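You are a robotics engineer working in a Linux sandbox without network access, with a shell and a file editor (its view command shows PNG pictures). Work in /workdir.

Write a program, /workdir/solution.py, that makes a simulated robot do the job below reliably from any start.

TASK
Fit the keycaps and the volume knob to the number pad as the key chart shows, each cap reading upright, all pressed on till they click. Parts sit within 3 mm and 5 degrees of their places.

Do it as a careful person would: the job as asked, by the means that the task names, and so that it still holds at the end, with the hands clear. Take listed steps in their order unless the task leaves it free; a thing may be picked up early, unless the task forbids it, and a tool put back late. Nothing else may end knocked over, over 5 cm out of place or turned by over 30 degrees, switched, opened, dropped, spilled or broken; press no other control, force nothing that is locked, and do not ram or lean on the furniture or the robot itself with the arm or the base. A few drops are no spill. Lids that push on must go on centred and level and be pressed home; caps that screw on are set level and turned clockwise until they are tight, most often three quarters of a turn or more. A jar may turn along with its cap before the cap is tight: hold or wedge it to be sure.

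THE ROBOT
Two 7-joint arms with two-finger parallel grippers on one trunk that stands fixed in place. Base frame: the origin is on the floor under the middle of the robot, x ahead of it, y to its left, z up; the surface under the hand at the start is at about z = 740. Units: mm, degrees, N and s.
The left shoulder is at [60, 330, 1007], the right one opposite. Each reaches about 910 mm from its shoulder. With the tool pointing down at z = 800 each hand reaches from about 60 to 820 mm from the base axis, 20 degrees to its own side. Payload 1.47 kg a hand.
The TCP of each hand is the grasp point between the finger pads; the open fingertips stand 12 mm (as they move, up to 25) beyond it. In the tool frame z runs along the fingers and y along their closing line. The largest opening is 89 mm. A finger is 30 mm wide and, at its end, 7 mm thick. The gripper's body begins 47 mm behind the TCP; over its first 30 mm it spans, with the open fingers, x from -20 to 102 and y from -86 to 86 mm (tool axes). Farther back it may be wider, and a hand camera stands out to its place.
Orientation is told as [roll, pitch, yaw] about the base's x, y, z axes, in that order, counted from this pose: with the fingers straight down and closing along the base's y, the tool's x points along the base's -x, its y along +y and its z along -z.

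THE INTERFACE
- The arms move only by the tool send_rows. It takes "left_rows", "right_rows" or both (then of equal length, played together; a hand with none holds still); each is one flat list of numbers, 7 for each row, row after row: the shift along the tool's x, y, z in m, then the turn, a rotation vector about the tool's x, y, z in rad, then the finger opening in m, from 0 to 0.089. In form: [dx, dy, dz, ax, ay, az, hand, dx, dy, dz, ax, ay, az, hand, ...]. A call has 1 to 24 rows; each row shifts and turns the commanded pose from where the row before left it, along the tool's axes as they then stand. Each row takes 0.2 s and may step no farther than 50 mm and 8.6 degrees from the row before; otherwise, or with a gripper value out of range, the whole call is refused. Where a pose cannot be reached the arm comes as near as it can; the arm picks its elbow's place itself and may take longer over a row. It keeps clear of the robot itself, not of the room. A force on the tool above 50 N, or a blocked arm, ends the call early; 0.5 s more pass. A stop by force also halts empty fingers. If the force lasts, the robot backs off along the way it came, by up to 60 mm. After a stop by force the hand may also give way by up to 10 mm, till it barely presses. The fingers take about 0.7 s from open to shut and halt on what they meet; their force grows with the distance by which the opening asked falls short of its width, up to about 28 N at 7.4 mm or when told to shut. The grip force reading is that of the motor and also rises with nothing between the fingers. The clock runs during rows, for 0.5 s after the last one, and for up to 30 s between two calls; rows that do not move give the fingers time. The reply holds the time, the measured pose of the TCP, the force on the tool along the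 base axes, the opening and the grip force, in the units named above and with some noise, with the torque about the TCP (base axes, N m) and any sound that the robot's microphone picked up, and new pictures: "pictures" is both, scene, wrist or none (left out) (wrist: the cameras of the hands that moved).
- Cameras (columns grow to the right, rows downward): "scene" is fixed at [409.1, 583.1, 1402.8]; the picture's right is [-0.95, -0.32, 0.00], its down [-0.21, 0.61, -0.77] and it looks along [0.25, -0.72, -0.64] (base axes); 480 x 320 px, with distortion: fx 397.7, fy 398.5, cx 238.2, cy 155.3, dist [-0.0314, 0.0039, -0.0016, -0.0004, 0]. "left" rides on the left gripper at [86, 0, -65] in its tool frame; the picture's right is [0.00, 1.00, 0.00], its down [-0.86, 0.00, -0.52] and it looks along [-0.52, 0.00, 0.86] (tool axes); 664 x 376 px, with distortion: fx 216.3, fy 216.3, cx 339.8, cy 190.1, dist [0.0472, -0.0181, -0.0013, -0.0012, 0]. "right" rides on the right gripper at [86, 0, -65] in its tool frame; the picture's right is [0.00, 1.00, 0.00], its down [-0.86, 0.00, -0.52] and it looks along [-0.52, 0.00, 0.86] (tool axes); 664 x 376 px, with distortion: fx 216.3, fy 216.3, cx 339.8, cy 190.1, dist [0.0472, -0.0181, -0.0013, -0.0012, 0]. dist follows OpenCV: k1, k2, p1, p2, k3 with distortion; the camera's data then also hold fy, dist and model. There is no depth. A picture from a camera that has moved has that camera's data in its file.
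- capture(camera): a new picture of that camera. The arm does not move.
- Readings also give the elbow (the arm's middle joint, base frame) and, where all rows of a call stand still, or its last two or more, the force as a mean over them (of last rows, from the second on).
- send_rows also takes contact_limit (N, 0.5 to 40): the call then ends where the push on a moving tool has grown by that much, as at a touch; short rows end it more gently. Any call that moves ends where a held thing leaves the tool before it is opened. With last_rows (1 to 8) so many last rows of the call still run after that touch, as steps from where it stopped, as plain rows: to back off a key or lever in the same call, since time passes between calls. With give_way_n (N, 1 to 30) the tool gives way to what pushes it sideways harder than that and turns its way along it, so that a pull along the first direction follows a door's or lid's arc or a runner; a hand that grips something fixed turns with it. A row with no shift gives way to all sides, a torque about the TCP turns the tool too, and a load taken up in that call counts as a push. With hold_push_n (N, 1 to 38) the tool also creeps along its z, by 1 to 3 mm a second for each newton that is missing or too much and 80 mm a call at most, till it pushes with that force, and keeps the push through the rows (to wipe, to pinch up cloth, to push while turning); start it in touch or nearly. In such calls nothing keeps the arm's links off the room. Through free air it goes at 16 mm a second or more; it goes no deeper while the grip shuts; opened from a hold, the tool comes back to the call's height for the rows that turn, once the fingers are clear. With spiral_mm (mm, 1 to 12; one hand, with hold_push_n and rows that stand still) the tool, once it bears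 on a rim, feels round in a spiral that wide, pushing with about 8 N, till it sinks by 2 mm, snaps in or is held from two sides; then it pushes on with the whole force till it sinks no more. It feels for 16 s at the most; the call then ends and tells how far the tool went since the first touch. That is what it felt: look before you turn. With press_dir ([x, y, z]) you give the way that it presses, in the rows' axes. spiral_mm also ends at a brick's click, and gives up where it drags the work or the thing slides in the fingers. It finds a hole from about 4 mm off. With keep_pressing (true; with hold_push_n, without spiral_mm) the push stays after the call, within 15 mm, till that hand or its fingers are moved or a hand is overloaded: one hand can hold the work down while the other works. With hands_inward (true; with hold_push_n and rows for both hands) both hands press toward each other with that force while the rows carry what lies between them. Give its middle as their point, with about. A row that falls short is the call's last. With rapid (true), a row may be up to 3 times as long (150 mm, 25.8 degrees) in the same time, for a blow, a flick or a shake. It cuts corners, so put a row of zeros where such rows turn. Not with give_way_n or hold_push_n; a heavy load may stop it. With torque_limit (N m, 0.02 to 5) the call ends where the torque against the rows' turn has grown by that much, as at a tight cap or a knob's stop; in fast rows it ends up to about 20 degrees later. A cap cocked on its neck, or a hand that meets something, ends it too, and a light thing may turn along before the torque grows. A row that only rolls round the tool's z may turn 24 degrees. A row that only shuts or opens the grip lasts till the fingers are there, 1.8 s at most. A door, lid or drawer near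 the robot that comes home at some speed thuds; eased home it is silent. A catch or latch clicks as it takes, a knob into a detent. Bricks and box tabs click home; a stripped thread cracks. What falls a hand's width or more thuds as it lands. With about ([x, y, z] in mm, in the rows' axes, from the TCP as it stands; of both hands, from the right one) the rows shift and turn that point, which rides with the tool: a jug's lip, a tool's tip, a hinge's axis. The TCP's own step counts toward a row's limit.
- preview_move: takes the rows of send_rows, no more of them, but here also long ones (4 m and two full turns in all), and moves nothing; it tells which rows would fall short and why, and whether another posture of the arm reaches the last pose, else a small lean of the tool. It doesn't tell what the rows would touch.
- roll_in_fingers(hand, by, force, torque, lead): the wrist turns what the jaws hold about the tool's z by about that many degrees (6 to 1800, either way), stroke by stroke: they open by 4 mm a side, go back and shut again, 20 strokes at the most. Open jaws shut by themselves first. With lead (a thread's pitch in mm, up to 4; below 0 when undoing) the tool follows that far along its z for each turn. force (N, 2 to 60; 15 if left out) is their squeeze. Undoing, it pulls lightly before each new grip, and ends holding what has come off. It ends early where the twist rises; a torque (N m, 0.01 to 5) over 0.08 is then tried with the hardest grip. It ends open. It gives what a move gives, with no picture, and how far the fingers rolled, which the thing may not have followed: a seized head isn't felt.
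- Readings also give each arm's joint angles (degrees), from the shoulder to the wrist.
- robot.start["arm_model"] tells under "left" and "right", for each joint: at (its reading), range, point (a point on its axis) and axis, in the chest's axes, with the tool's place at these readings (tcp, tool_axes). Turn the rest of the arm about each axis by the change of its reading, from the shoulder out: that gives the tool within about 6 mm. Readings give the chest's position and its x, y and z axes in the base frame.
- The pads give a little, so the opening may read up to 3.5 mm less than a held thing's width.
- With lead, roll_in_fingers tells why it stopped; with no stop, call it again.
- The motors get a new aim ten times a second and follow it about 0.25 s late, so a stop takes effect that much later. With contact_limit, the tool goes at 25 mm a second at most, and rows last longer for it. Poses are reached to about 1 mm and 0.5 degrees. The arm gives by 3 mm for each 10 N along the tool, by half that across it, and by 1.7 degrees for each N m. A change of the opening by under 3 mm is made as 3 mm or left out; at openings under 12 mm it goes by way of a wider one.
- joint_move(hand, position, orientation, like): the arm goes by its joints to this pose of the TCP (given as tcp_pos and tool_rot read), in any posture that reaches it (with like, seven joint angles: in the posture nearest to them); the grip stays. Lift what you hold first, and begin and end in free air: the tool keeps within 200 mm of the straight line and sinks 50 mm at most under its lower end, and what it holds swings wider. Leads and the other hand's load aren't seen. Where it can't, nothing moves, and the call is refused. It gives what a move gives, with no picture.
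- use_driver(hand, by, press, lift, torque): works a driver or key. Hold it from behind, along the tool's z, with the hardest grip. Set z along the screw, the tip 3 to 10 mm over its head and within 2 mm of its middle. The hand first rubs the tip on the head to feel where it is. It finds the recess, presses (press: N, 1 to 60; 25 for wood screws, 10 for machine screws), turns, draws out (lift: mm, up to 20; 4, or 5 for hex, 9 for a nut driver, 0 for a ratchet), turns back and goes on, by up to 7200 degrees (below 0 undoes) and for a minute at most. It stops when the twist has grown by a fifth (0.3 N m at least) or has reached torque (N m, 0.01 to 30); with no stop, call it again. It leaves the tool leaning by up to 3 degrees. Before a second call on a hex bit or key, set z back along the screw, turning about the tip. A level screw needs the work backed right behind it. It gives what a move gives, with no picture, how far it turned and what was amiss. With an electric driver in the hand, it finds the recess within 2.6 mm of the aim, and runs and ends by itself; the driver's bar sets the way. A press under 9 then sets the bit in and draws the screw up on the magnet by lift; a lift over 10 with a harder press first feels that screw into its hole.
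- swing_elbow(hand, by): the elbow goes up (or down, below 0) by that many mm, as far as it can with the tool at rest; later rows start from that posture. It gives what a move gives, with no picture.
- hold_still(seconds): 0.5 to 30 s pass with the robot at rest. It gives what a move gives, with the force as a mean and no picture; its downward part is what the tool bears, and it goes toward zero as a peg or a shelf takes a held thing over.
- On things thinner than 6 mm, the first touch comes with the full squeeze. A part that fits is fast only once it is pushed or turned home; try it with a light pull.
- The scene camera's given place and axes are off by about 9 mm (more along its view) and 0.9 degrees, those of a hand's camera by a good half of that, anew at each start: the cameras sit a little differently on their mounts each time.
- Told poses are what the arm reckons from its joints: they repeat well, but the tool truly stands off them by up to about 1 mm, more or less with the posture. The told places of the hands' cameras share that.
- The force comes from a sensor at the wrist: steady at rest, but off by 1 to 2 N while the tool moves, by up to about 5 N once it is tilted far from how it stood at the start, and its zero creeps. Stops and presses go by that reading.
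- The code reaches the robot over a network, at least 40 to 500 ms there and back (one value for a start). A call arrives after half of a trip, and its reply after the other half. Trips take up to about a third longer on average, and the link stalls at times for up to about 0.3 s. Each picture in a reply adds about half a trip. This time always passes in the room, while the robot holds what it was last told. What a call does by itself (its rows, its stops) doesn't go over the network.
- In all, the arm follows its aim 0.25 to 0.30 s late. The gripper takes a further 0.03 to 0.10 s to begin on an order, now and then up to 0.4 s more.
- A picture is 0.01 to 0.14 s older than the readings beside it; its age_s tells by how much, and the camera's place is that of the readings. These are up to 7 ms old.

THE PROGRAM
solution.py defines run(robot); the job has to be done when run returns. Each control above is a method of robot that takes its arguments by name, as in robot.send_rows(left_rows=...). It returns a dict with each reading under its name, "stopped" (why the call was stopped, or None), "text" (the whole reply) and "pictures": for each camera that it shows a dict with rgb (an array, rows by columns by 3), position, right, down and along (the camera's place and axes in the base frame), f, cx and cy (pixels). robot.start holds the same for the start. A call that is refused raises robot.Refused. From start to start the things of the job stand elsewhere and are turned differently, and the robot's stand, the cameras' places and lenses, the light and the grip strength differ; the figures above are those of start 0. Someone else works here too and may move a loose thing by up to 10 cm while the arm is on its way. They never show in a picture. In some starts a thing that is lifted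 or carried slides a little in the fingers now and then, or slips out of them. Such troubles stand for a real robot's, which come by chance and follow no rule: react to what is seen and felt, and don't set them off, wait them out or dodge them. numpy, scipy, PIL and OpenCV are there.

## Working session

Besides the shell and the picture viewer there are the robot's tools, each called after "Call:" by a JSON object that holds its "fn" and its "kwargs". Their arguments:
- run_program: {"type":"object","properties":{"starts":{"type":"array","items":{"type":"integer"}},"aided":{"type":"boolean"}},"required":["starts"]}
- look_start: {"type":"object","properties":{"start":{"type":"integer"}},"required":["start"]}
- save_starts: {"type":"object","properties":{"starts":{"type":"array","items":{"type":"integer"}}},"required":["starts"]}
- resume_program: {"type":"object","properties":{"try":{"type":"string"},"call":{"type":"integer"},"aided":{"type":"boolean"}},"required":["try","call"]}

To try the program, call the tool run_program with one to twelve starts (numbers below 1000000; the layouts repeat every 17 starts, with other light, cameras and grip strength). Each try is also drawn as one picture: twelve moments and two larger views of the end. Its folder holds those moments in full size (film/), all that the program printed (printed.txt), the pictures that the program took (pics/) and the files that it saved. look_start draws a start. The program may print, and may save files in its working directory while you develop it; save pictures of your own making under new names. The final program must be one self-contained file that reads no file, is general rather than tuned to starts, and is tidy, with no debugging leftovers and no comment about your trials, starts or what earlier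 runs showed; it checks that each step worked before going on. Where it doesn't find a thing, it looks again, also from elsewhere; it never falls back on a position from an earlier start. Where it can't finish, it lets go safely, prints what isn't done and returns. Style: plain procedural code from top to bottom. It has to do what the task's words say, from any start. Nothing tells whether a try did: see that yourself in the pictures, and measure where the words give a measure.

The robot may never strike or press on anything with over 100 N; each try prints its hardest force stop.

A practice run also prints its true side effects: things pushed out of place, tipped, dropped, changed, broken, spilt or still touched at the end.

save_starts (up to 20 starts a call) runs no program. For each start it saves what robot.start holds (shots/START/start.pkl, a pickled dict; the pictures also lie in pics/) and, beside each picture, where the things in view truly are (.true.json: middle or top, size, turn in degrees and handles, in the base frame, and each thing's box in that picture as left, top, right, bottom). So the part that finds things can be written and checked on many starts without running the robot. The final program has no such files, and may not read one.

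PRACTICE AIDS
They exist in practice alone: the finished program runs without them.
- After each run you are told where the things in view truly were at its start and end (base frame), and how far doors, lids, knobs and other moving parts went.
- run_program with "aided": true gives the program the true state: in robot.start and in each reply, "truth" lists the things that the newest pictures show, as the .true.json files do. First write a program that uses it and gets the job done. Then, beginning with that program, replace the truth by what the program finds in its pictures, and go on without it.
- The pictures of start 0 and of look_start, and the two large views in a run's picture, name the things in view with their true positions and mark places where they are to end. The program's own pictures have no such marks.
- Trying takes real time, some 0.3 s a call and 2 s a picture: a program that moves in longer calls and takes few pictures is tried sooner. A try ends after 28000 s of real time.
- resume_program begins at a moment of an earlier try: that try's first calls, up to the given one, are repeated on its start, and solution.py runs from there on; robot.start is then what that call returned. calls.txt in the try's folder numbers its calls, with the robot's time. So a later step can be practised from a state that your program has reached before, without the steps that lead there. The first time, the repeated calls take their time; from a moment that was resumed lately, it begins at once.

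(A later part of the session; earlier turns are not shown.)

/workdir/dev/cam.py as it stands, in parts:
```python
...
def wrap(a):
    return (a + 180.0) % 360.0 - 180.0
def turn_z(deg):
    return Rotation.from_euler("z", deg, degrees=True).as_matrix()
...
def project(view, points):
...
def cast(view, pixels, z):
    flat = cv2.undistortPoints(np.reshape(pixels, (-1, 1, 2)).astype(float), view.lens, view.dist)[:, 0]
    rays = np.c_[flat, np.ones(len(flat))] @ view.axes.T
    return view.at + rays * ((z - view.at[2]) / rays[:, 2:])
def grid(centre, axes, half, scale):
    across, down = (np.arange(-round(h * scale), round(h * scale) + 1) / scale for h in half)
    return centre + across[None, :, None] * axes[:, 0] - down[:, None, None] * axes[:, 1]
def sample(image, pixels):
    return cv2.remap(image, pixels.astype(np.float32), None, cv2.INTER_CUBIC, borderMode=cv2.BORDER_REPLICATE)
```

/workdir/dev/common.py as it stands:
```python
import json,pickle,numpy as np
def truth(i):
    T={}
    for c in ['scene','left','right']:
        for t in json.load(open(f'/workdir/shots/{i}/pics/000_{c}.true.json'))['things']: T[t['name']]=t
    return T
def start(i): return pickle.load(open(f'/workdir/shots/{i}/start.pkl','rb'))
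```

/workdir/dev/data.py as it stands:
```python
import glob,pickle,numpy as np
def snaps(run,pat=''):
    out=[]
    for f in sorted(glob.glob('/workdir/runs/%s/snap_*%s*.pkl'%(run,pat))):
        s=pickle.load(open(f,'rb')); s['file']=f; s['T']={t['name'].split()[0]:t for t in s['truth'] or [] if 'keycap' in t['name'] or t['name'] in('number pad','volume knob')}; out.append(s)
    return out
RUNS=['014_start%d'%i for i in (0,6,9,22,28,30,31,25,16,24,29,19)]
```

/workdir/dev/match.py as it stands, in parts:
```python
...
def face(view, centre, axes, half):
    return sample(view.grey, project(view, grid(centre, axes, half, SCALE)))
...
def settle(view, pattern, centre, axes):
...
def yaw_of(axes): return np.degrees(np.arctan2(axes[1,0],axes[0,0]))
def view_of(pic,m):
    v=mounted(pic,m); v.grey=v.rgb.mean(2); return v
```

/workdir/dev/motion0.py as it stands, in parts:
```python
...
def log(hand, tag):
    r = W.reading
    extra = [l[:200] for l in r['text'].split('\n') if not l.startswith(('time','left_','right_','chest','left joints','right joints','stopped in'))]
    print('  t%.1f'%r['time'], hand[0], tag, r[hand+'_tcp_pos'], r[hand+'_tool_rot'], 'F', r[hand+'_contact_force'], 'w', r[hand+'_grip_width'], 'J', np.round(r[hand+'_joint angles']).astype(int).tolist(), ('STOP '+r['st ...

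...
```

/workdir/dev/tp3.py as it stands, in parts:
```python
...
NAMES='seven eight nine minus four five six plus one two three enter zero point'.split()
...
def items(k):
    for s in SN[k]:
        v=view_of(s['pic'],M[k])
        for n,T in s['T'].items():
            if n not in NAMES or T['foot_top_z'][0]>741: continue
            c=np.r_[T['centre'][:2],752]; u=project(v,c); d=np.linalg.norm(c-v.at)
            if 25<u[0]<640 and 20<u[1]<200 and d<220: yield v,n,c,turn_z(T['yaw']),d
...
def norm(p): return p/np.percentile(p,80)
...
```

View /workdir/v/a.png

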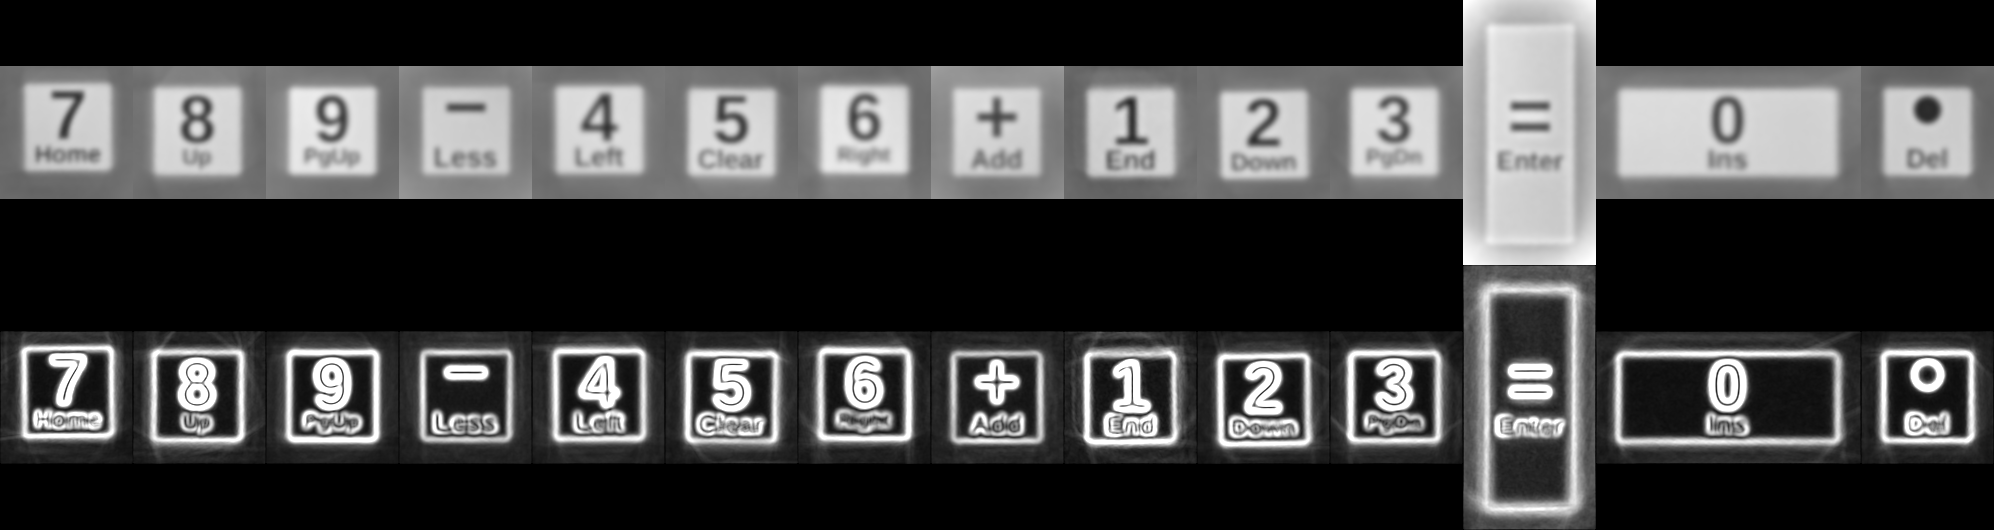

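```bash
cd /workdir; cat > dev/tp5.py <<'EOF'
exec(open('/workdir/dev/tp3.py').read().split("H=(6.5")[0])
M,TP=pickle.load(open('dev/mounts1.pkl','rb'))
def peak(p,lo,hi):
    i=lo+p[lo:hi].argmax(); return i+0.5*(p[i-1]-p[i+1])/(p[i-1]-2*p[i]+p[i+1])
F={n:[] for n in NAMES}
for k in M:
    for v,n,c,A,d in items(k):
        m=cv2.matchTemplate(face(v,c,A,(9.5,9.5)),TP[n],cv2.TM_CCOEFF_NORMED); j,i=cv2.minMaxLoc(m)[3]
        s,c2,A2=settle(v,TP[n],c+A@[(j-6)/2,(6-i)/2,0],A)
        if d<190 and s>.9: F[n].append((v,c2,A2))
NEW={}
for n in NAMES:
    hf=np.array((22,11) if n=='zero' else (11,22) if n=='enter' else (11,11))
    E=0
    for v,c,A in F[n]:
        p=sample(v.rgb,project(v,grid(c,A,hf,6))); p/=p.mean()
        E=E+np.sqrt((cv2.Sobel(p,-1,1,0)**2+cv2.Sobel(p,-1,0,1)**2).sum(2))
    cy,cx=np.array(E.shape)//2
    px=E[cy-6:cy+12].mean(0); py=np.r_[E[:,cx-36:cx-26].T,E[:,cx+26:cx+36].T].mean(0)
    l,r=peak(px,12,30),peak(px,len(px)-30,len(px)-12); t,b=peak(py,12,29),peak(py,len(py)-29,len(py)-12)
    off=np.array([((l+r)/2-cx)/6,-((t+b)/2-cy)/6,0])
    print(n,off,(r-l)/6,(b-t)/6)
    ps=[face(v,c+A@off,A,(6.5,6.5)) for v,c,A in F[n]]; ps=[p/np.percentile(p,80) for p in ps]
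    w=np.array([np.abs(cv2.Laplacian(cv2.GaussianBlur(p,(0,0),.7),cv2.CV_32F)).mean() for p in ps])**2
    NEW[n]=np.average(ps,0,weights=w).astype(np.float32)
pickle.dump((M,NEW),open('dev/mounts2.pkl','wb'))
# pad
PV=[]
for (r,h) in M:
    for s in snaps(r):
        if s['hand']!=h or 'number' not in s['T'] or not r.startswith('014'): continue
        T=s['T']['number']; v=view_of(s['pic'],M[r,h]); A=turn_z(T['yaw']); c=np.r_[T['centre'][:2],755]+A@[-16,48,0]
        u=project(v,c+np.array([[-30,0,0],[30,0,0]])@A.T); d=np.linalg.norm(c-v.at)
        if d<230 and (u>10).all() and (u<[650,210]).all(): PV.append((v,c,A,d))
print(len(PV))
HT=(27,6)
v,c,A,d=min(PV,key=lambda a:a[3]); TT=face(v,c,A,HT)
for it in range(4):
    G=[]
    for v,c,A,d in PV:
        m=cv2.matchTemplate(face(v,c,A,(30,9)),TT,cv2.TM_CCOEFF_NORMED); j,i=cv2.minMaxLoc(m)[3]
        s,c2,A2=settle(v,TT,c+A@[(j-6)/2,(6-i)/2,0],A); G.append((s,v,c2,A2,A.T@(c2-c),wrap(yaw_of(A2)-yaw_of(A))))
    off=np.median([g[4] for g in G],0); y=np.median([g[5] for g in G])
    ps=[face(v,c-A@off,A@turn_z(-y),HT) for s,v,c,A,_,_ in G]; TT=np.mean([(p-p.mean())/p.std() for p in ps],0).astype(np.float32)
    print(np.percentile([g[0] for g in G],[0,10,50]),off,y,np.std([g[5] for g in G]))
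NEW['pad']=TT; pickle.dump((M,NEW),open('dev/mounts2.pkl','wb'))
ims=[]
for z in (0,9,11):
    ims.append(np.mean([sample(v.rgb,project(v,grid(c+A@[16,-48,z],A,(56,72),5))) for s,v,c,A,_,_ in G if (project(v,c+np.array([[-30,-105,0],[60,-105,0],[60,15,0],[-30,15,0]])@A.T)[:,1]>0).all()],0))
im=np.hstack(ims); im=(255*(im/255).clip(0,1)**.6).astype(np.uint8)[...,::-1].copy()
for k in range(3):
    for x in range(-55,56,11): im[::5,k*561+(x+56)*5]=(255,255,0)
for y in (50,17,-5,-27,-49): im[(72-y)*5,::5]=(255,255,0)
cv2.imwrite('v/a.png',im)
from common import truth
S={}
for i in range(17):
    for n,t in truth(i).items():
        if 'keycap' not in n and t['centre'][1]<420 and t['centre'][1]>-700: S.setdefault(n,[]).append((t['centre'][0],t['centre'][1],t['foot_top_z'][1]))
for n,l in S.items(): l=np.array(l); print(n,len(l),l.min(0),l.max(0))
EOF
time python dev/tp5.py
```

```text
seven [0.28 0.89 0.  ] 14.509135579069456 14.579139160613218
eight [-0.25  0.21  0.  ] 14.485174095878998 14.64215441296498
nine [0.02 0.23 0.  ] 14.548723133901754 14.581321197251478
minus [0.13 0.26 0.  ] 14.45155600955089 14.507066702470183
four [0.21 0.41 0.  ] 14.605068687349558 14.63641020655632
five [0.03 0.   0.  ] 14.474796903630098 14.479129061102867
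six [0.04 0.49 0.  ] 14.684155111511549 14.606501945604881
plus [-0.09  0.04  0.  ] 14.4733552907904 14.511880673468113
one [ 0.05 -0.02  0.  ] 14.551448338354627 14.66400030006965
two [ 0.11 -0.42  0.  ] 14.515338376164436 14.588429647187391
three [-0.33  0.1   0.  ] 14.573993988335133 14.534292643734565
enter [ 0.16 -0.28  0.  ] 14.56624610722065 36.60732822616895
zero [-0.06 -0.04  0.  ] 36.62696826457977 14.605796797821919
point [0.03 0.13 0.  ] 14.611106683228476 14.602030725218356
35
[0.95 0.96 0.97] [-0.06 -0.45  0.  ] 0.23204256348168428 0.3731014451144781
[0.96 0.97 0.98] [-0.02  0.    0.  ] 0.005385046448054709 0.381351752894662
[0.95 0.97 0.98] [-0.02  0.    0.  ] 0.007819642302308694 0.38190245673129397
[0.96 0.97 0.98] [-0.01  0.    0.  ] -0.0006178827802614251 0.3816971752022191
number pad 17 [ 421. -191.  768.] [717. 324. 768.]
volume knob 17 [ 401. -281.  755.] [753. 154. 755.]
real	0m10.410s
user	0m9.373s
sys	0m1.937s
```

View /workdir/v/a.png

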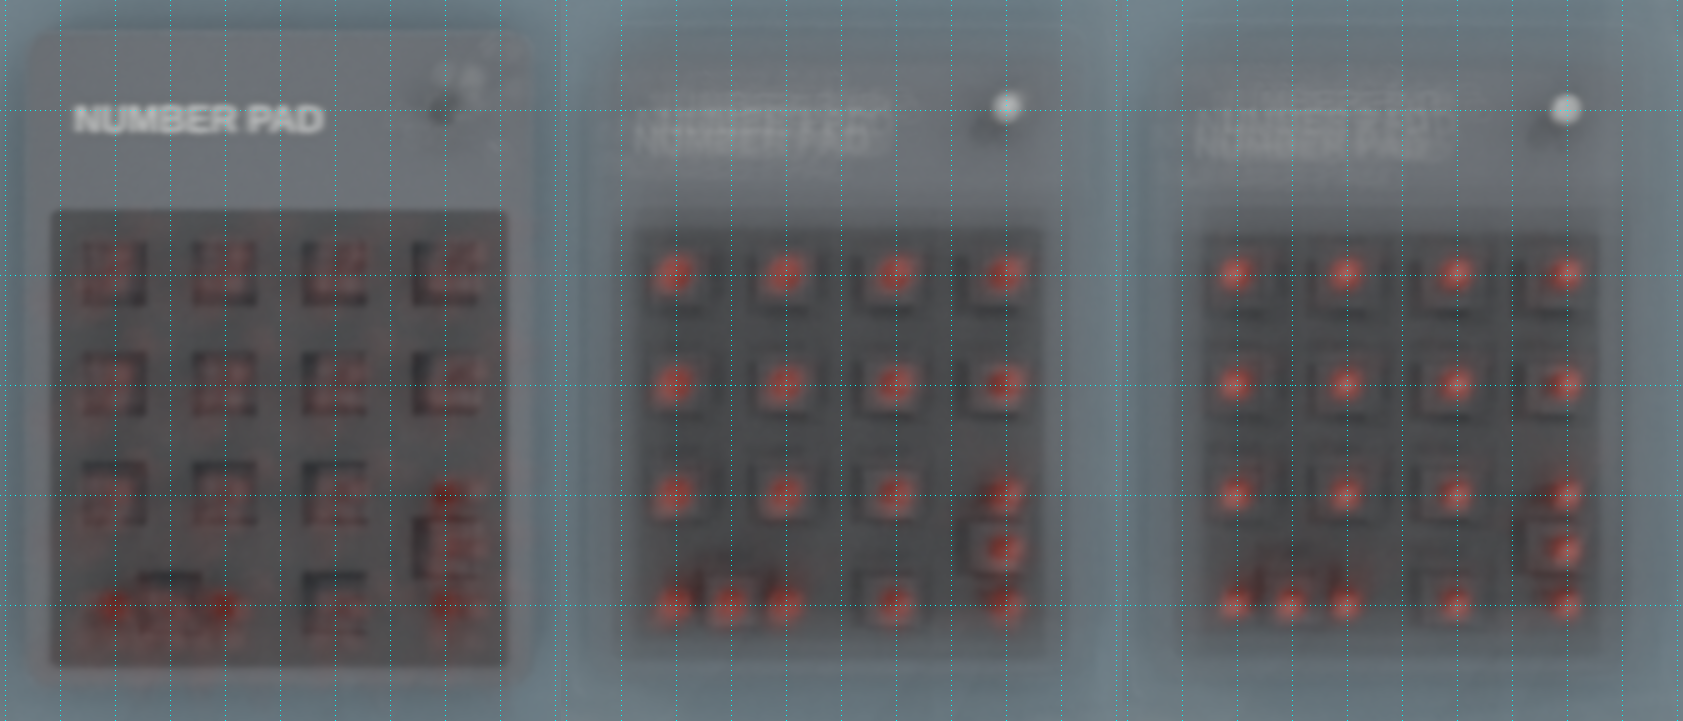

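```bash
cd /workdir; cat > dev/t4.py <<'EOF'
import sys,os,glob,pickle; sys.path.insert(0,'/workdir/dev')
from match import *; from data import *
M,_=pickle.load(open('dev/mounts2.pkl','rb'))
S=[s for s in snaps('014_start0','survey') if s['hand']=='right'][:2]
V=[view_of(s['pic'],M['014_start0','right']) for s in S]
c=cast(V[0],[[350,110]],745)[0]; print(c)
rows=[]
for z in (750,760,770,780,790):
    a=[sample(v.rgb,project(v,grid(np.r_[c[:2],z],np.eye(3),(85,70),2))) for v in V]
    rows.append(np.vstack([a[0],a[1],(a[0]+a[1])/2]))
cv2.imwrite('v/a.png',(255*(np.hstack(rows)/255).clip(0,1)**.6).astype(np.uint8)[...,::-1])
EOF
python dev/t4.py
```

```text
[ 601.44563936 -350.23460245  745.        ]
```

View /workdir/v/a.png

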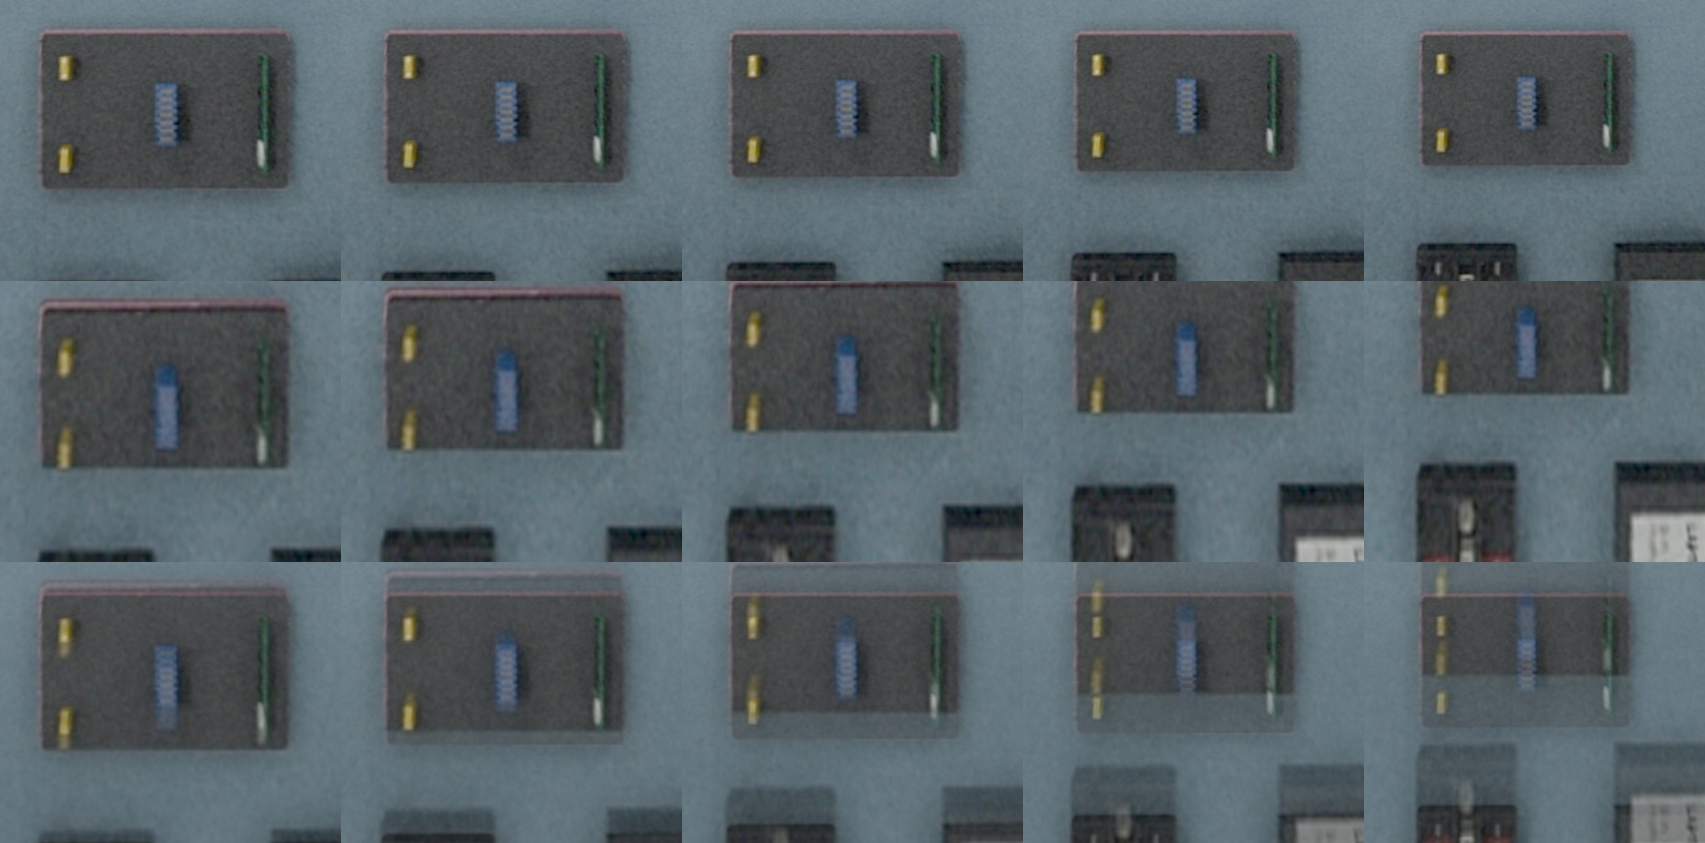

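```bash
cd /workdir; mkdir -p src; cat > dev/tp6.py <<'EOF'
exec(open('/workdir/dev/tp3.py').read().split("H=(6.5")[0])
import zlib,base64,textwrap
M,TP=pickle.load(open('dev/mounts2.pkl','rb'))
G=[]
for (r,h) in M:
    for s in snaps(r):
        if s['hand']!=h or 'number' not in s['T'] or not r.startswith('014'): continue
        T=s['T']['number']; v=view_of(s['pic'],M[r,h]); A=turn_z(T['yaw']); c=np.r_[T['centre'][:2],755]+A@[-16,48,0]
        u=project(v,c+np.array([[-35,0,0],[35,0,0]])@A.T); d=np.linalg.norm(c-v.at)
        if d<200 and (u>15).all() and (u<[650,210]).all():
            m=cv2.matchTemplate(face(v,c,A,(30,9)),TP['pad'],cv2.TM_CCOEFF_NORMED); j,i=cv2.minMaxLoc(m)[3]
            s,c2,A2=settle(v,TP['pad'],c+A@[(j-6)/2,(6-i)/2,0],A); p=face(v,c2,A2,(30,6.5)); G.append((p-np.median(p))/p.std())
L=np.mean(G,0); L=(L/L.max()).clip(0,1)
sheet=[]
for n in NAMES:
    p=TP[n]; bg=np.median(p[p>0.93]); ink=((bg-p)/(bg-p.min())); ink[ink<0.07]=0; sheet.append(1-ink)
L[L<0.06]=0
sheet=np.round(np.hstack(sheet+[L])*15).clip(0,15).astype(np.uint8)
txt=base64.b85encode(zlib.compress(sheet.tobytes(),9)).decode(); print(sheet.shape,len(txt),len(G))
b64=base64.b64encode(zlib.compress(sheet.tobytes(),9)).decode()
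open('src/sheet.txt','w').write('\n'.join(b64[i:i+116] for i in range(0,len(b64),116)))
cv2.imwrite('v/a.png',cv2.resize(sheet*17,None,fx=3.5,fy=3.5,interpolation=cv2.INTER_NEAREST))
EOF
python dev/tp6.py; wc src/sheet.txt
```

```text
(27, 499) 3779 25
  34   35 4066 src/sheet.txt
```

View /workdir/v/a.png

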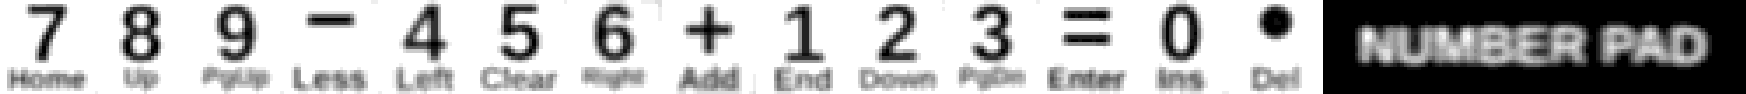

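```bash
cd /workdir; cat > src/a_head.py <<'EOF'
"""Fit the keycaps and the volume knob to the number pad. Lengths are in mm, angles in degrees, forces in N."""
import base64
import zlib
from types import SimpleNamespace

import cv2
import numpy as np
from scipy import ndimage
from scipy.optimize import least_squares
from scipy.spatial.transform import Rotation

# The key chart: where each part belongs, from the pad's middle (x to the right, y toward the pad's label).
PLACES = {
    "7": (-33, 17), "8": (-11, 17), "9": (11, 17), "-": (33, 17),
    "4": (-33, -5), "5": (-11, -5), "6": (11, -5), "+": (33, -5),
    "1": (-33, -27), "2": (-11, -27), "3": (11, -27), "Enter": (33, -38),
    "0": (-22, -49), "Del": (11, -49), "knob": (33, 50),
}
CAPS = [name for name in PLACES if name != "knob"]
SIZES = {name: (17, 17, 12) for name in CAPS} | {"0": (39, 17, 12), "Enter": (17, 39, 12), "knob": (20, 20, 15)}
PAD_SIZE = (102, 132, 15)
STEM_HEIGHT = 23.5
HOME_HEIGHT = 30.8

# What the caps' legends (in the order of CAPS) and the pad's label look like: one grey strip, 27 pixels high.
SCALE = 2.0
STRIP = np.frombuffer(zlib.decompress(base64.b64decode("""
@SHEET@
""")), np.uint8).reshape(27, -1).astype(np.float32)
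LABEL = STRIP[:, 27 * len(CAPS):]
PATTERNS = {name: STRIP[:, 27 * i:27 * i + 27] for i, name in enumerate(CAPS)}
PATTERNS |= {"label": LABEL, "label start": LABEL[:, 4:57], "label end": LABEL[:, 64:117]}
LABEL_PLACES = {"label": (-16, 48), "label start": (-31, 48), "label end": (-1, 48)}

# The robot. HULL holds spheres (x, y, z, radius) round the hand, in the tool's frame.
SIDES = {"left": 1.0, "right": -1.0}
UP = np.array([0.0, 0.0, 1.0])
TOOL_DOWN = np.diag([-1.0, 1.0, -1.0])
CAMERA = np.array([86.0, 0.0, -65.0])
FINGER_LENGTH, FINGER_HALF_WIDTH, FINGER_THICKNESS = 25.0, 15.0, 7.0
HULL = np.array([[86, 0, -65, 36], [0, 50, -65, 42], [0, -50, -65, 42], [0, 0, -150, 66], [0, 0, -250, 90]]
                + [[x, y, 25, 2] for x in (-15, 15) for y in (-20, 20)], float)
MAX_STRETCH = 636.0
LEANS = (0, -12, 12, -18, 18, -24, -30)
GRIP_DEPTH = 4.0
TRAVEL_HEIGHT = 52.0

# The map of the table: square cells, rows along x and columns along y.
CELL = 2.0
XS, YS = np.arange(200, 1000, CELL), np.arange(-600, 600, CELL)
CELLS = np.stack(np.meshgrid(XS, YS, indexing="ij"), -1)

# All that is known of the robot and the room.
W = SimpleNamespace()


# ---------------------------------------------------------------- geometry

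def wrap(angle):
    return (angle + 180.0) % 360.0 - 180.0


def turn_z(angle):
    c, s = np.cos(np.radians(angle)), np.sin(np.radians(angle))
    return np.array([[c, -s, 0], [s, c, 0], [0, 0, 1]])


def yaw_of(axes):
    return np.degrees(np.arctan2(-axes[0, 1], axes[1, 1]))


def apart(a, b):
    return np.hypot(a[0] - b[0], a[1] - b[1])


def over_table(point, height):
    return np.array([point[0], point[1], W.table + height])


def on_pad(place, height):
    return over_table(W.pad[:2] + turn_z(W.pad[2])[:2, :2] @ place, height)


def home_of(name):
    return on_pad(PLACES[name], HOME_HEIGHT)


def box_corners(top, yaw, size):
    corners = np.array([[x, y, z] for x in (-0.5, 0.5) for y in (-0.5, 0.5) for z in (-1, 0)])
    return top + (corners * size) @ turn_z(yaw).T


def tool_axes(yaw, lean=0.0):
    """The tool pointing down, leant about its closing line (below 0: toward its camera) and turned about z."""
    c, s = np.cos(np.radians(lean)), np.sin(np.radians(lean))
    return turn_z(yaw) @ np.array([[c, 0, -s], [0, 1, 0], [s, 0, c]]) @ TOOL_DOWN


def finger_drop(axes):
    """How far the lowest corner of the fingers lies under the TCP."""
    return FINGER_HALF_WIDTH * abs(axes[2, 0]) - FINGER_LENGTH * axes[2, 2]


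def tcp_for(top, yaw, lean, depth=GRIP_DEPTH, overlap=6.0):
    """The TCP at which the fingertips (of a leant tool, their low corners) reach that deep beside a part's top."""
    side = np.sign(lean)
    corner = top - depth * UP + side * overlap * tool_axes(yaw)[:, 0]
    return corner - tool_axes(yaw, lean) @ [side * FINGER_HALF_WIDTH, 0, FINGER_LENGTH]


def at_height(tcp, yaw, lean, height=TRAVEL_HEIGHT):
    """The TCP above the given one at which the fingertips are that high over the table."""
    return over_table(tcp, height + finger_drop(tool_axes(yaw, lean)))

EOF
cat > src/c_vision.py <<'EOF'

# ---------------------------------------------------------------- pictures

def mounted(picture, mount):
    """The camera of a picture, corrected by how it sits on its mount (a shift and a turn in its own axes)."""
    told = np.array([picture["right"], picture["down"], picture["along"]]).T
    return SimpleNamespace(
        picture=picture, at=picture["position"] + told @ mount[:3],
        axes=told @ Rotation.from_rotvec(np.radians(mount[3:])).as_matrix(), dist=np.array(picture["dist"], float),
        lens=np.array([[picture["f"], 0, picture["cx"]], [0, picture["fy"], picture["cy"]], [0, 0, 1]]))


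def project(view, points):
    local = (np.asarray(points, float) - view.at) @ view.axes
    depth = np.maximum(local[..., 2], 0.3 * np.linalg.norm(local, axis=-1))
    x, y = local[..., 0] / depth, local[..., 1] / depth
    k1, k2, p1, p2, k3 = view.dist
    r2 = np.minimum(x * x + y * y, 3.6)
    gain = 1 + r2 * (k1 + r2 * (k2 + r2 * k3))
    bent = np.stack([x * gain + 2 * p1 * x * y + p2 * (r2 + 2 * x * x),
                     y * gain + p1 * (r2 + 2 * y * y) + 2 * p2 * x * y], -1)
    return bent * view.lens.diagonal()[:2] + view.lens[:2, 2]


def slide_to(view, points, z):
    """The points moved along their lines of sight to the height z."""
    rays = np.asarray(points, float) - view.at
    return view.at + rays * (z - view.at[2]) / rays[..., 2:]


def cast(view, pixels, z):
    flat = cv2.undistortPoints(np.reshape(pixels, (-1, 1, 2)).astype(float), view.lens, view.dist)[:, 0]
    return slide_to(view, view.at + np.c_[flat, np.ones(len(flat))] @ view.axes.T, z)


def framed(view, pixels, margin, last_row=None):
    rows, columns = view.grey.shape
    return np.all((pixels > margin) & (pixels < np.array([columns, last_row or rows]) - margin), axis=-1)


def sample(image, pixels):
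    return cv2.remap(image, pixels.astype(np.float32), None, cv2.INTER_CUBIC, borderMode=cv2.BORDER_REPLICATE)


def grid(centre, axes, half, scale=SCALE):
    across, down = (np.arange(-round(h * scale), round(h * scale) + 1) / scale for h in half)
    return centre + across[None, :, None] * axes[:, 0] - down[:, None, None] * axes[:, 1]


def develop(hand, picture):
    """A view: the camera, the picture in grey, its tints against the table's, and the map cells that it shows."""
    view = mounted(picture, W.mount[hand])
    view.rgb = cv2.GaussianBlur(picture["rgb"].astype(np.float32), (0, 0), 0.8)
    view.grey = picture["rgb"].astype(np.float32).mean(axis=2)
    above_fingers = int(0.56 * len(view.grey))
    red, green, blue = np.moveaxis(np.log(view.rgb + 4), 2, 0)
    tint = np.dstack([blue - red, green - (red + blue) / 2, (red + green + blue) / 3])
    spread = tint[:above_fingers:3, ::3].reshape(-1, 3)
    table_blue = W.table_blue.setdefault(hand, np.percentile(spread[:, 0], 80))
    likeness = np.abs(spread[:, 0] - table_blue)
    view.tint = tint - np.median(spread[likeness <= max(0.1, np.percentile(likeness, 2))], axis=0)
    pixels = project(view, np.dstack([CELLS, np.full(CELLS.shape[:2], W.table + 6)]))
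    steep = np.linalg.norm(CELLS - view.at[:2], axis=-1) < 1.4 * (view.at[2] - W.table)
    view.seen = steep & framed(view, pixels, 2, above_fingers)
    blueness, greenness, lightness = np.moveaxis(sample(view.tint, pixels), 2, 0)
    view.filled = view.seen & ((blueness < -0.14) | (greenness > 0.09))
    view.white = view.filled & (lightness > -0.15) & (greenness < 0.02)
    return view


# ---------------------------------------------------------------- legends

def half_size(pattern):
    return (np.array(pattern.shape[::-1]) - 1) / 2 / SCALE


def settle(view, name, top, axes):
    """Shift and turn a pattern in its plane till it fits best, whatever the shading and the blur."""
    pattern = PATTERNS[name]
    half = half_size(pattern)
    x, y, _ = np.moveaxis(grid(np.zeros(3), np.eye(3), half), 2, 0)
    soft = cv2.GaussianBlur(pattern, (0, 0), 0.7)
    dy, dx = np.gradient(soft, -1 / SCALE, 1 / SCALE)
    basis = np.dstack([soft, -dx, -dy, y * dx - x * dy, pattern - soft, np.ones_like(x), x, y]).reshape(-1, 8)
    solver = np.linalg.pinv(basis)
    for _ in range(8):
        patch = sample(view.grey, project(view, grid(top, axes, half))).ravel()
        weights = solver @ patch
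        if weights[0] < 0.01:
            return SimpleNamespace(name=name, top=top, yaw=yaw_of(axes), score=0.0)
        step = np.clip(weights[1:4] / weights[0], [-0.6, -0.6, -0.08], [0.6, 0.6, 0.08])
        top, axes = top + axes[:, :2] @ step[:2], axes @ turn_z(np.degrees(step[2]))
    shading = basis[:, 5:] @ np.linalg.lstsq(basis[:, 5:], patch, rcond=None)[0]
    unexplained = np.sum((patch - basis @ weights) ** 2) / np.sum((patch - shading) ** 2)
    return SimpleNamespace(name=name, top=top, yaw=yaw_of(axes), score=np.sqrt(max(0.0, 1 - unexplained)))


def match(view, names, centre, reach, yaws, plane=np.eye(3), scale=SCALE):
    """The one of the named patterns (all of one size) that fits best within reach of the centre."""
    half = half_size(PATTERNS[names[0]])
    size = tuple(2 * round(h * scale) + 1 for h in half)
    patterns = {name: cv2.resize(PATTERNS[name], size, interpolation=cv2.INTER_AREA) for name in names}
    guesses = []
    for yaw in yaws:
        axes = turn_z(yaw) @ plane
        pixels = project(view, grid(centre, axes, half + round(reach), scale))
        patch, inside = sample(view.grey, pixels), framed(view, pixels, 1)
        for name in names:
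            scores = cv2.matchTemplate(patch, patterns[name], cv2.TM_CCOEFF_NORMED)
            rows, columns = scores.shape
            scores *= inside[size[1] // 2:, size[0] // 2:][:rows, :columns]
            _, score, _, (column, row) = cv2.minMaxLoc(scores)
            shift = np.array([column - columns // 2, rows // 2 - row, 0]) / scale
            guesses.append((score, name, centre + axes @ shift, axes))
    guesses.sort(key=lambda guess: -guess[0])
    return max((settle(view, *guess[1:]) for guess in guesses[:8]), key=lambda found: found.score)


def find_knob(view, top, reach):
    """The knob within reach of where its top is thought to be: a yellow patch of the knob's outline."""
    yellow = (view.tint[..., 0] < -0.65) & (view.tint[..., 1] > 0.06)
    count, labels, stats, centres = cv2.connectedComponentsWithStats(yellow.astype(np.uint8))
    best = SimpleNamespace(name="knob", top=top, yaw=0.0, score=0.0)
    width, _, height = SIZES["knob"]
    for i in np.flatnonzero(stats[1:, cv2.CC_STAT_AREA] > 80) + 1:
        patch = ndimage.binary_fill_holes(labels == i)
        found = cast(view, centres[i], top[2] - height / 2)[0] + UP * height / 2
        if apart(found, top) < reach:
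            rims = [found + turn_z(a) @ [width / 2, 0, z] for a in range(0, 360, 15) for z in (0, -height)]
            outline = np.zeros(patch.shape, np.uint8)
            cv2.fillConvexPoly(outline, cv2.convexHull(np.int32(16 * project(view, rims))), 1, shift=4)
            score = 2 * np.sum(patch & (outline > 0)) / (patch.sum() + outline.sum())
            if score > best.score:
                best = SimpleNamespace(name="knob", top=found, yaw=0.0, score=score)
    return best


def find_again(view, name, top, yaw, reach=5.0):
    if name == "knob":
        found = find_knob(view, top, reach + 2)
        found.yaw = yaw
        return found
    return match(view, [name], top, reach, yaw + np.arange(-16, 17, 8))


def read_part(view, blob):
    """The upright part that a blob on the table is, or None."""
    reach = max(6.0, blob.length / 2 - 4)
    cap = match(view, CAPS, over_table(blob.centre, SIZES["7"][2]), reach, range(0, 360, 10))
    knob = find_knob(view, over_table(blob.centre, SIZES["knob"][2]), reach)
    part = max(cap, knob, key=lambda found: found.score)
    return part if part.score > 0.88 else None


# ---------------------------------------------------------------- the table

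def cells_under(points):
    """The map cells within the outline of some points."""
    corners = (np.asarray(points)[:, 1::-1] - [YS[0], XS[0]]) / CELL
    mask = np.zeros(CELLS.shape[:2], np.uint8)
    cv2.fillConvexPoly(mask, cv2.convexHull(np.int32(16 * corners)), 1, shift=4)
    return mask > 0


def cells_hidden(view, corners):
    return cells_under(slide_to(view, corners, W.table + 6))


def pad_cells(view):
    if W.pad is None:
        return np.zeros(CELLS.shape[:2], bool)
    corners = box_corners(on_pad((0, 0), PAD_SIZE[2]), W.pad[2], np.add(PAD_SIZE, (6, 6, 0)))
    for name in W.fitted | W.unpressed:
        corners = np.vstack([corners, box_corners(home_of(name), W.pad[2], np.add(SIZES[name], (4, 4, 0)))])
    return cells_hidden(view, corners)


def find_charts(views):
    """Trace the foot of the tall white boards that lean back at the far side of the table."""
    foot = np.full(len(YS), XS[-1])
    for view in views:
        white = view.white & ~pad_cells(view) & (CELLS[..., 0] > 620)
        white = ndimage.binary_opening(ndimage.binary_closing(white, np.ones((5, 5))), np.ones((3, 3)))
        labels, _ = ndimage.label(white)
        board = (np.bincount(labels.ravel()) * CELL ** 2 > 5000)[labels] & white
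        foot = np.minimum(foot, np.where(board.any(axis=0), XS[board.argmax(axis=0)], XS[-1]))
    foot = ndimage.grey_opening(ndimage.grey_closing(foot, 25), 120)
    W.chart_foot = ndimage.minimum_filter(foot, 15)


def find_blobs(view):
    """The things of about a part's size that a view shows whole on the table."""
    loose = view.filled & ~pad_cells(view) & (CELLS[..., 0] < W.chart_foot - 1)
    labels, count = ndimage.label(ndimage.binary_opening(loose, np.ones((3, 3))))
    areas = np.bincount(labels.ravel()) * CELL ** 2
    cut = np.unique(labels[~ndimage.binary_erosion(view.seen, iterations=2)])
    blobs = []
    for i in range(1, count + 1):
        if 120 < areas[i] < 2600 and i not in cut:
            cells = CELLS[labels == i]
            _, (length, width), yaw = cv2.minAreaRect(cells.astype(np.float32))
            blobs.append(SimpleNamespace(centre=cells.mean(axis=0), length=max(length, width) + CELL,
                                         width=min(length, width) + CELL, yaw=yaw + 90 * (width > length)))
    return blobs


def note_table(view):
    """Bring the map of free table and the list of leads (places where a part may lie) up to date."""
    W.free[view.seen] = ~view.filled[view.seen]
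    view.blobs = find_blobs(view)
    for blob in view.blobs:
        if all(apart(blob.centre, spot) > 12 for spot in W.dead_ends):
            W.leads = [lead for lead in W.leads if apart(lead, blob.centre) > 14] + [blob.centre]


# ---------------------------------------------------------------- the pad

def search_label(view, centre, reach):
    """The pad's label within reach of the centre, at any turn, and the pad's pose that follows from it."""
    label = match(view, ["label"], over_table(centre, PAD_SIZE[2]), reach, range(0, 360, 6), scale=1.0)
    middle = label.top[:2] - turn_z(label.yaw)[:2, :2] @ LABEL_PLACES["label"]
    return label.score, np.array([*middle, label.yaw])


def track_pad(view, marks_needed):
    """Refine the pad's pose by its label, the fitted caps (these are marks) and the bare red stems."""
    pairs = []
    marks = [(name, LABEL_PLACES[name], PAD_SIZE[2]) for name in ("label start", "label end")]
    marks += [(name, PLACES[name], HOME_HEIGHT) for name in CAPS if name in W.fitted]
    for name, place, height in marks:
        if framed(view, project(view, on_pad(place, height)), 10):
            found = match(view, [name], on_pad(place, height), 5, [W.pad[2]])
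            if found.score > 0.88 and abs(wrap(found.yaw - W.pad[2])) < 7:
                pairs.append((*place, *found.top[:2], 2.0))
    red, green, blue = np.moveaxis(view.rgb, 2, 0)
    _, _, stats, centres = cv2.connectedComponentsWithStats(np.uint8(red > 1.6 * np.maximum(green, blue) + 5))
    centres = centres[1:][(stats[1:, cv2.CC_STAT_AREA] > 8) & framed(view, centres[1:], 8)]
    stems = cast(view, centres, W.table + STEM_HEIGHT) if len(centres) else []
    for name in set(CAPS) - W.fitted - W.unpressed - {"0", "Enter"}:
        pairs += [(*PLACES[name], *stem[:2], 1.0) for stem in stems if apart(stem, home_of(name)) < 5]
    if len(pairs) < 2:
        return False
    places, seen, weights = np.hsplit(np.array(pairs), [2, 4])

    def misses(pose):
        return pose[:2] + places @ turn_z(pose[2])[:2, :2].T - seen

    pose = least_squares(lambda pose: np.r_[(weights * misses(pose)).ravel(), (pose - W.pad) * [0.2, 0.2, 0.5]],
                         W.pad, loss="soft_l1", f_scale=0.6).x
    agreeing = weights[np.linalg.norm(misses(pose), axis=1) < 1.5]
    if agreeing.sum() < max(4, 0.6 * weights.sum()) or np.sum(agreeing > 1) < marks_needed:
        return False
    W.pad = pose
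    return True


def fit_mount(hand, sightings):
    """Find how the camera sits on its mount from parts that it saw from several sides; tell whether that worked."""
    tracks, rows = [], []
    for view, part in sightings:
        middle = part.top - UP * (SIZES["knob"][2] / 2 if part.name == "knob" else 0)
        same = [i for i, (name, at) in enumerate(tracks) if name == part.name and apart(at, middle) < 22]
        if not same:
            tracks.append((part.name, middle))
        rows.append((view.picture, same[0] if same else len(tracks) - 1, project(view, middle)))
    if not rows or np.bincount([track for _, track, _ in rows]).max() < 3:
        return False

    def misses(x):
        spots = np.c_[x[6:].reshape(-1, 2), [at[2] for _, at in tracks]]
        return np.ravel([project(mounted(picture, x[:6]), spots[track]) - pixel for picture, track, pixel in rows])

    first = np.r_[np.zeros(6), np.ravel([at[:2] for _, at in tracks])]
    x = least_squares(lambda x: np.r_[misses(x), x[:3] / 10, x[3:6]], first, loss="soft_l1", f_scale=0.7).x
    if np.percentile(np.abs(misses(x)), 80) > 2.0:
        return False
    W.mount[hand] = x[:6]
    return True

EOF
cat > dev/lib.py <<'EOF'
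import sys,pickle,glob,time; sys.path.insert(0,'/workdir/dev')
from data import *
exec(open('/workdir/src/a_head.py').read().replace('@SHEET@',open('/workdir/src/sheet.txt').read())+open('/workdir/src/c_vision.py').read())
np.set_printoptions(precision=2,suppress=True,linewidth=200)
NM=dict(zip('seven eight nine minus four five six plus one two three enter zero point volume'.split(),PLACES))
def fresh():
    W.mount={h:np.zeros(6) for h in SIDES}; W.table=740.; W.table_blue={}; W.pad=None; W.fitted=set(); W.unpressed=set(); W.leads=[]; W.dead_ends=[]
    W.free=np.zeros(CELLS.shape[:2],bool); W.chart_foot=np.full(len(YS),700.)
EOF
cat > dev/u1.py <<'EOF'
exec(open('/workdir/dev/lib.py').read())
ims=[]
for r in RUNS:
    fresh(); t0=time.time(); S=snaps(r,'survey'); T={}
    for s in S: T.update(s['T'])
    V=[develop(s['hand'],s['pic']) for s in S]
    c=[search_label(v,cast(v,[[332,110]],755)[0],230) for v in V]
    sc,W.pad=max(c,key=lambda a:a[0])
    find_charts(V)
    for v in V: note_table(v)
    P=np.array([t['centre'][:2] for n,t in T.items() if n!='number']); L=np.array(W.leads)
    D=np.linalg.norm(P[:,None]-L[None],axis=2)
    print(r,'label',np.array([a[0] for a in c]),'paderr',W.pad[:2]-T['number']['centre'][:2],'%.1f'%wrap(W.pad[2]-T['number']['yaw']),'parts',len(P),'leads',len(L),'max %.1f'%D.min(1).max(),'extra',L[D.min(0)>15].round().tolist(),'%.1fs'%(time.time()-t0))
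    M=np.zeros(CELLS.shape[:2]+(3,),np.uint8); M[W.free]=(120,80,40)
    for v in V: M[v.white]=(200,200,200)
    M[np.searchsorted(XS,W.chart_foot),np.arange(len(YS))]=(0,0,255)
    for l in L: cv2.circle(M,(int((l[1]+600)/2),int((l[0]-200)/2)),10,(0,255,0))
    ims.append(M[::-1,::-1][0:380,40:560])
cv2.imwrite('v/a.png',np.vstack([np.hstack(ims[i:i+3]) for i in range(0,12,3)]))
EOF
time python dev/u1.py
```

```text
014_start0 label [0.77 0.8  0.91 0.74 0.75 0.94] paderr [-1.88 -0.21] -0.4 parts 15 leads 15 max 9.3 extra [] 8.7s
014_start6 label [0.72 0.82 0.75 0.79 0.98 0.96] paderr [-4.01 -3.75] -0.2 parts 15 leads 16 max 158.1 extra [[460.0, 435.0], [468.0, 379.0], [624.0, 429.0], [658.0, 365.0]] 8.7s
014_start9 label [0.74 0.81 0.98 0.8  0.64 0.98] paderr [2.04 1.16] 0.2 parts 15 leads 13 max 201.4 extra [[458.0, 433.0], [467.0, 376.0], [662.0, 362.0]] 8.8s
014_start22 label [0.82 0.79 0.75 0.8  0.97 0.94] paderr [-0.78  4.95] 0.3 parts 15 leads 15 max 8.6 extra [] 9.0s
014_start28 label [0.84 0.57 0.97 0.78 0.71 0.78] paderr [ 0.06 -0.24] 0.1 parts 15 leads 16 max 6.9 extra [[816.0, -88.0]] 9.0s
014_start30 label [0.8  0.74 0.98 0.79 0.76 0.98] paderr [-3.02 -8.9 ] 0.4 parts 15 leads 15 max 10.5 extra [] 9.3s
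014_start31 label [0.73 0.8  0.79 0.79 0.73 0.97] paderr [-4.47 -2.5 ] -0.1 parts 15 leads 15 max 12.5 extra [] 9.2s
014_start25 label [0.76 0.74 0.73 0.78 0.97 0.95] paderr [-2.05 -1.05] -0.9 parts 15 leads 15 max 5.9 extra [] 9.2s
014_start16 label [0.97 0.96 0.82 0.78 0.75 0.74] paderr [-5.12  6.08] 0.9 parts 15 leads 15 max 10.1 extra [] 8.9s
014_start24 label [0.75 0.82 0.74 0.8  0.97 0.94] paderr [-3.14 -1.25] -0.3 parts 15 leads 15 max 129.5 extra [[455.0, 448.0], [464.0, 392.0], [617.0, 443.0], [656.0, 379.0]] 8.3s
014_start29 label [0.76 0.76 0.73 0.79 0.77 0.96] paderr [0.41 2.44] -0.6 parts 15 leads 15 max 3.1 extra [] 8.3s
014_start19 label [0.8  0.81 0.98 0.79 0.59 0.71] paderr [ 2.42 -3.04] 0.6 parts 15 leads 15 max 5.3 extra [] 8.1s
real	1m45.899s
user	2m0.516s
sys	0m1.973s
```

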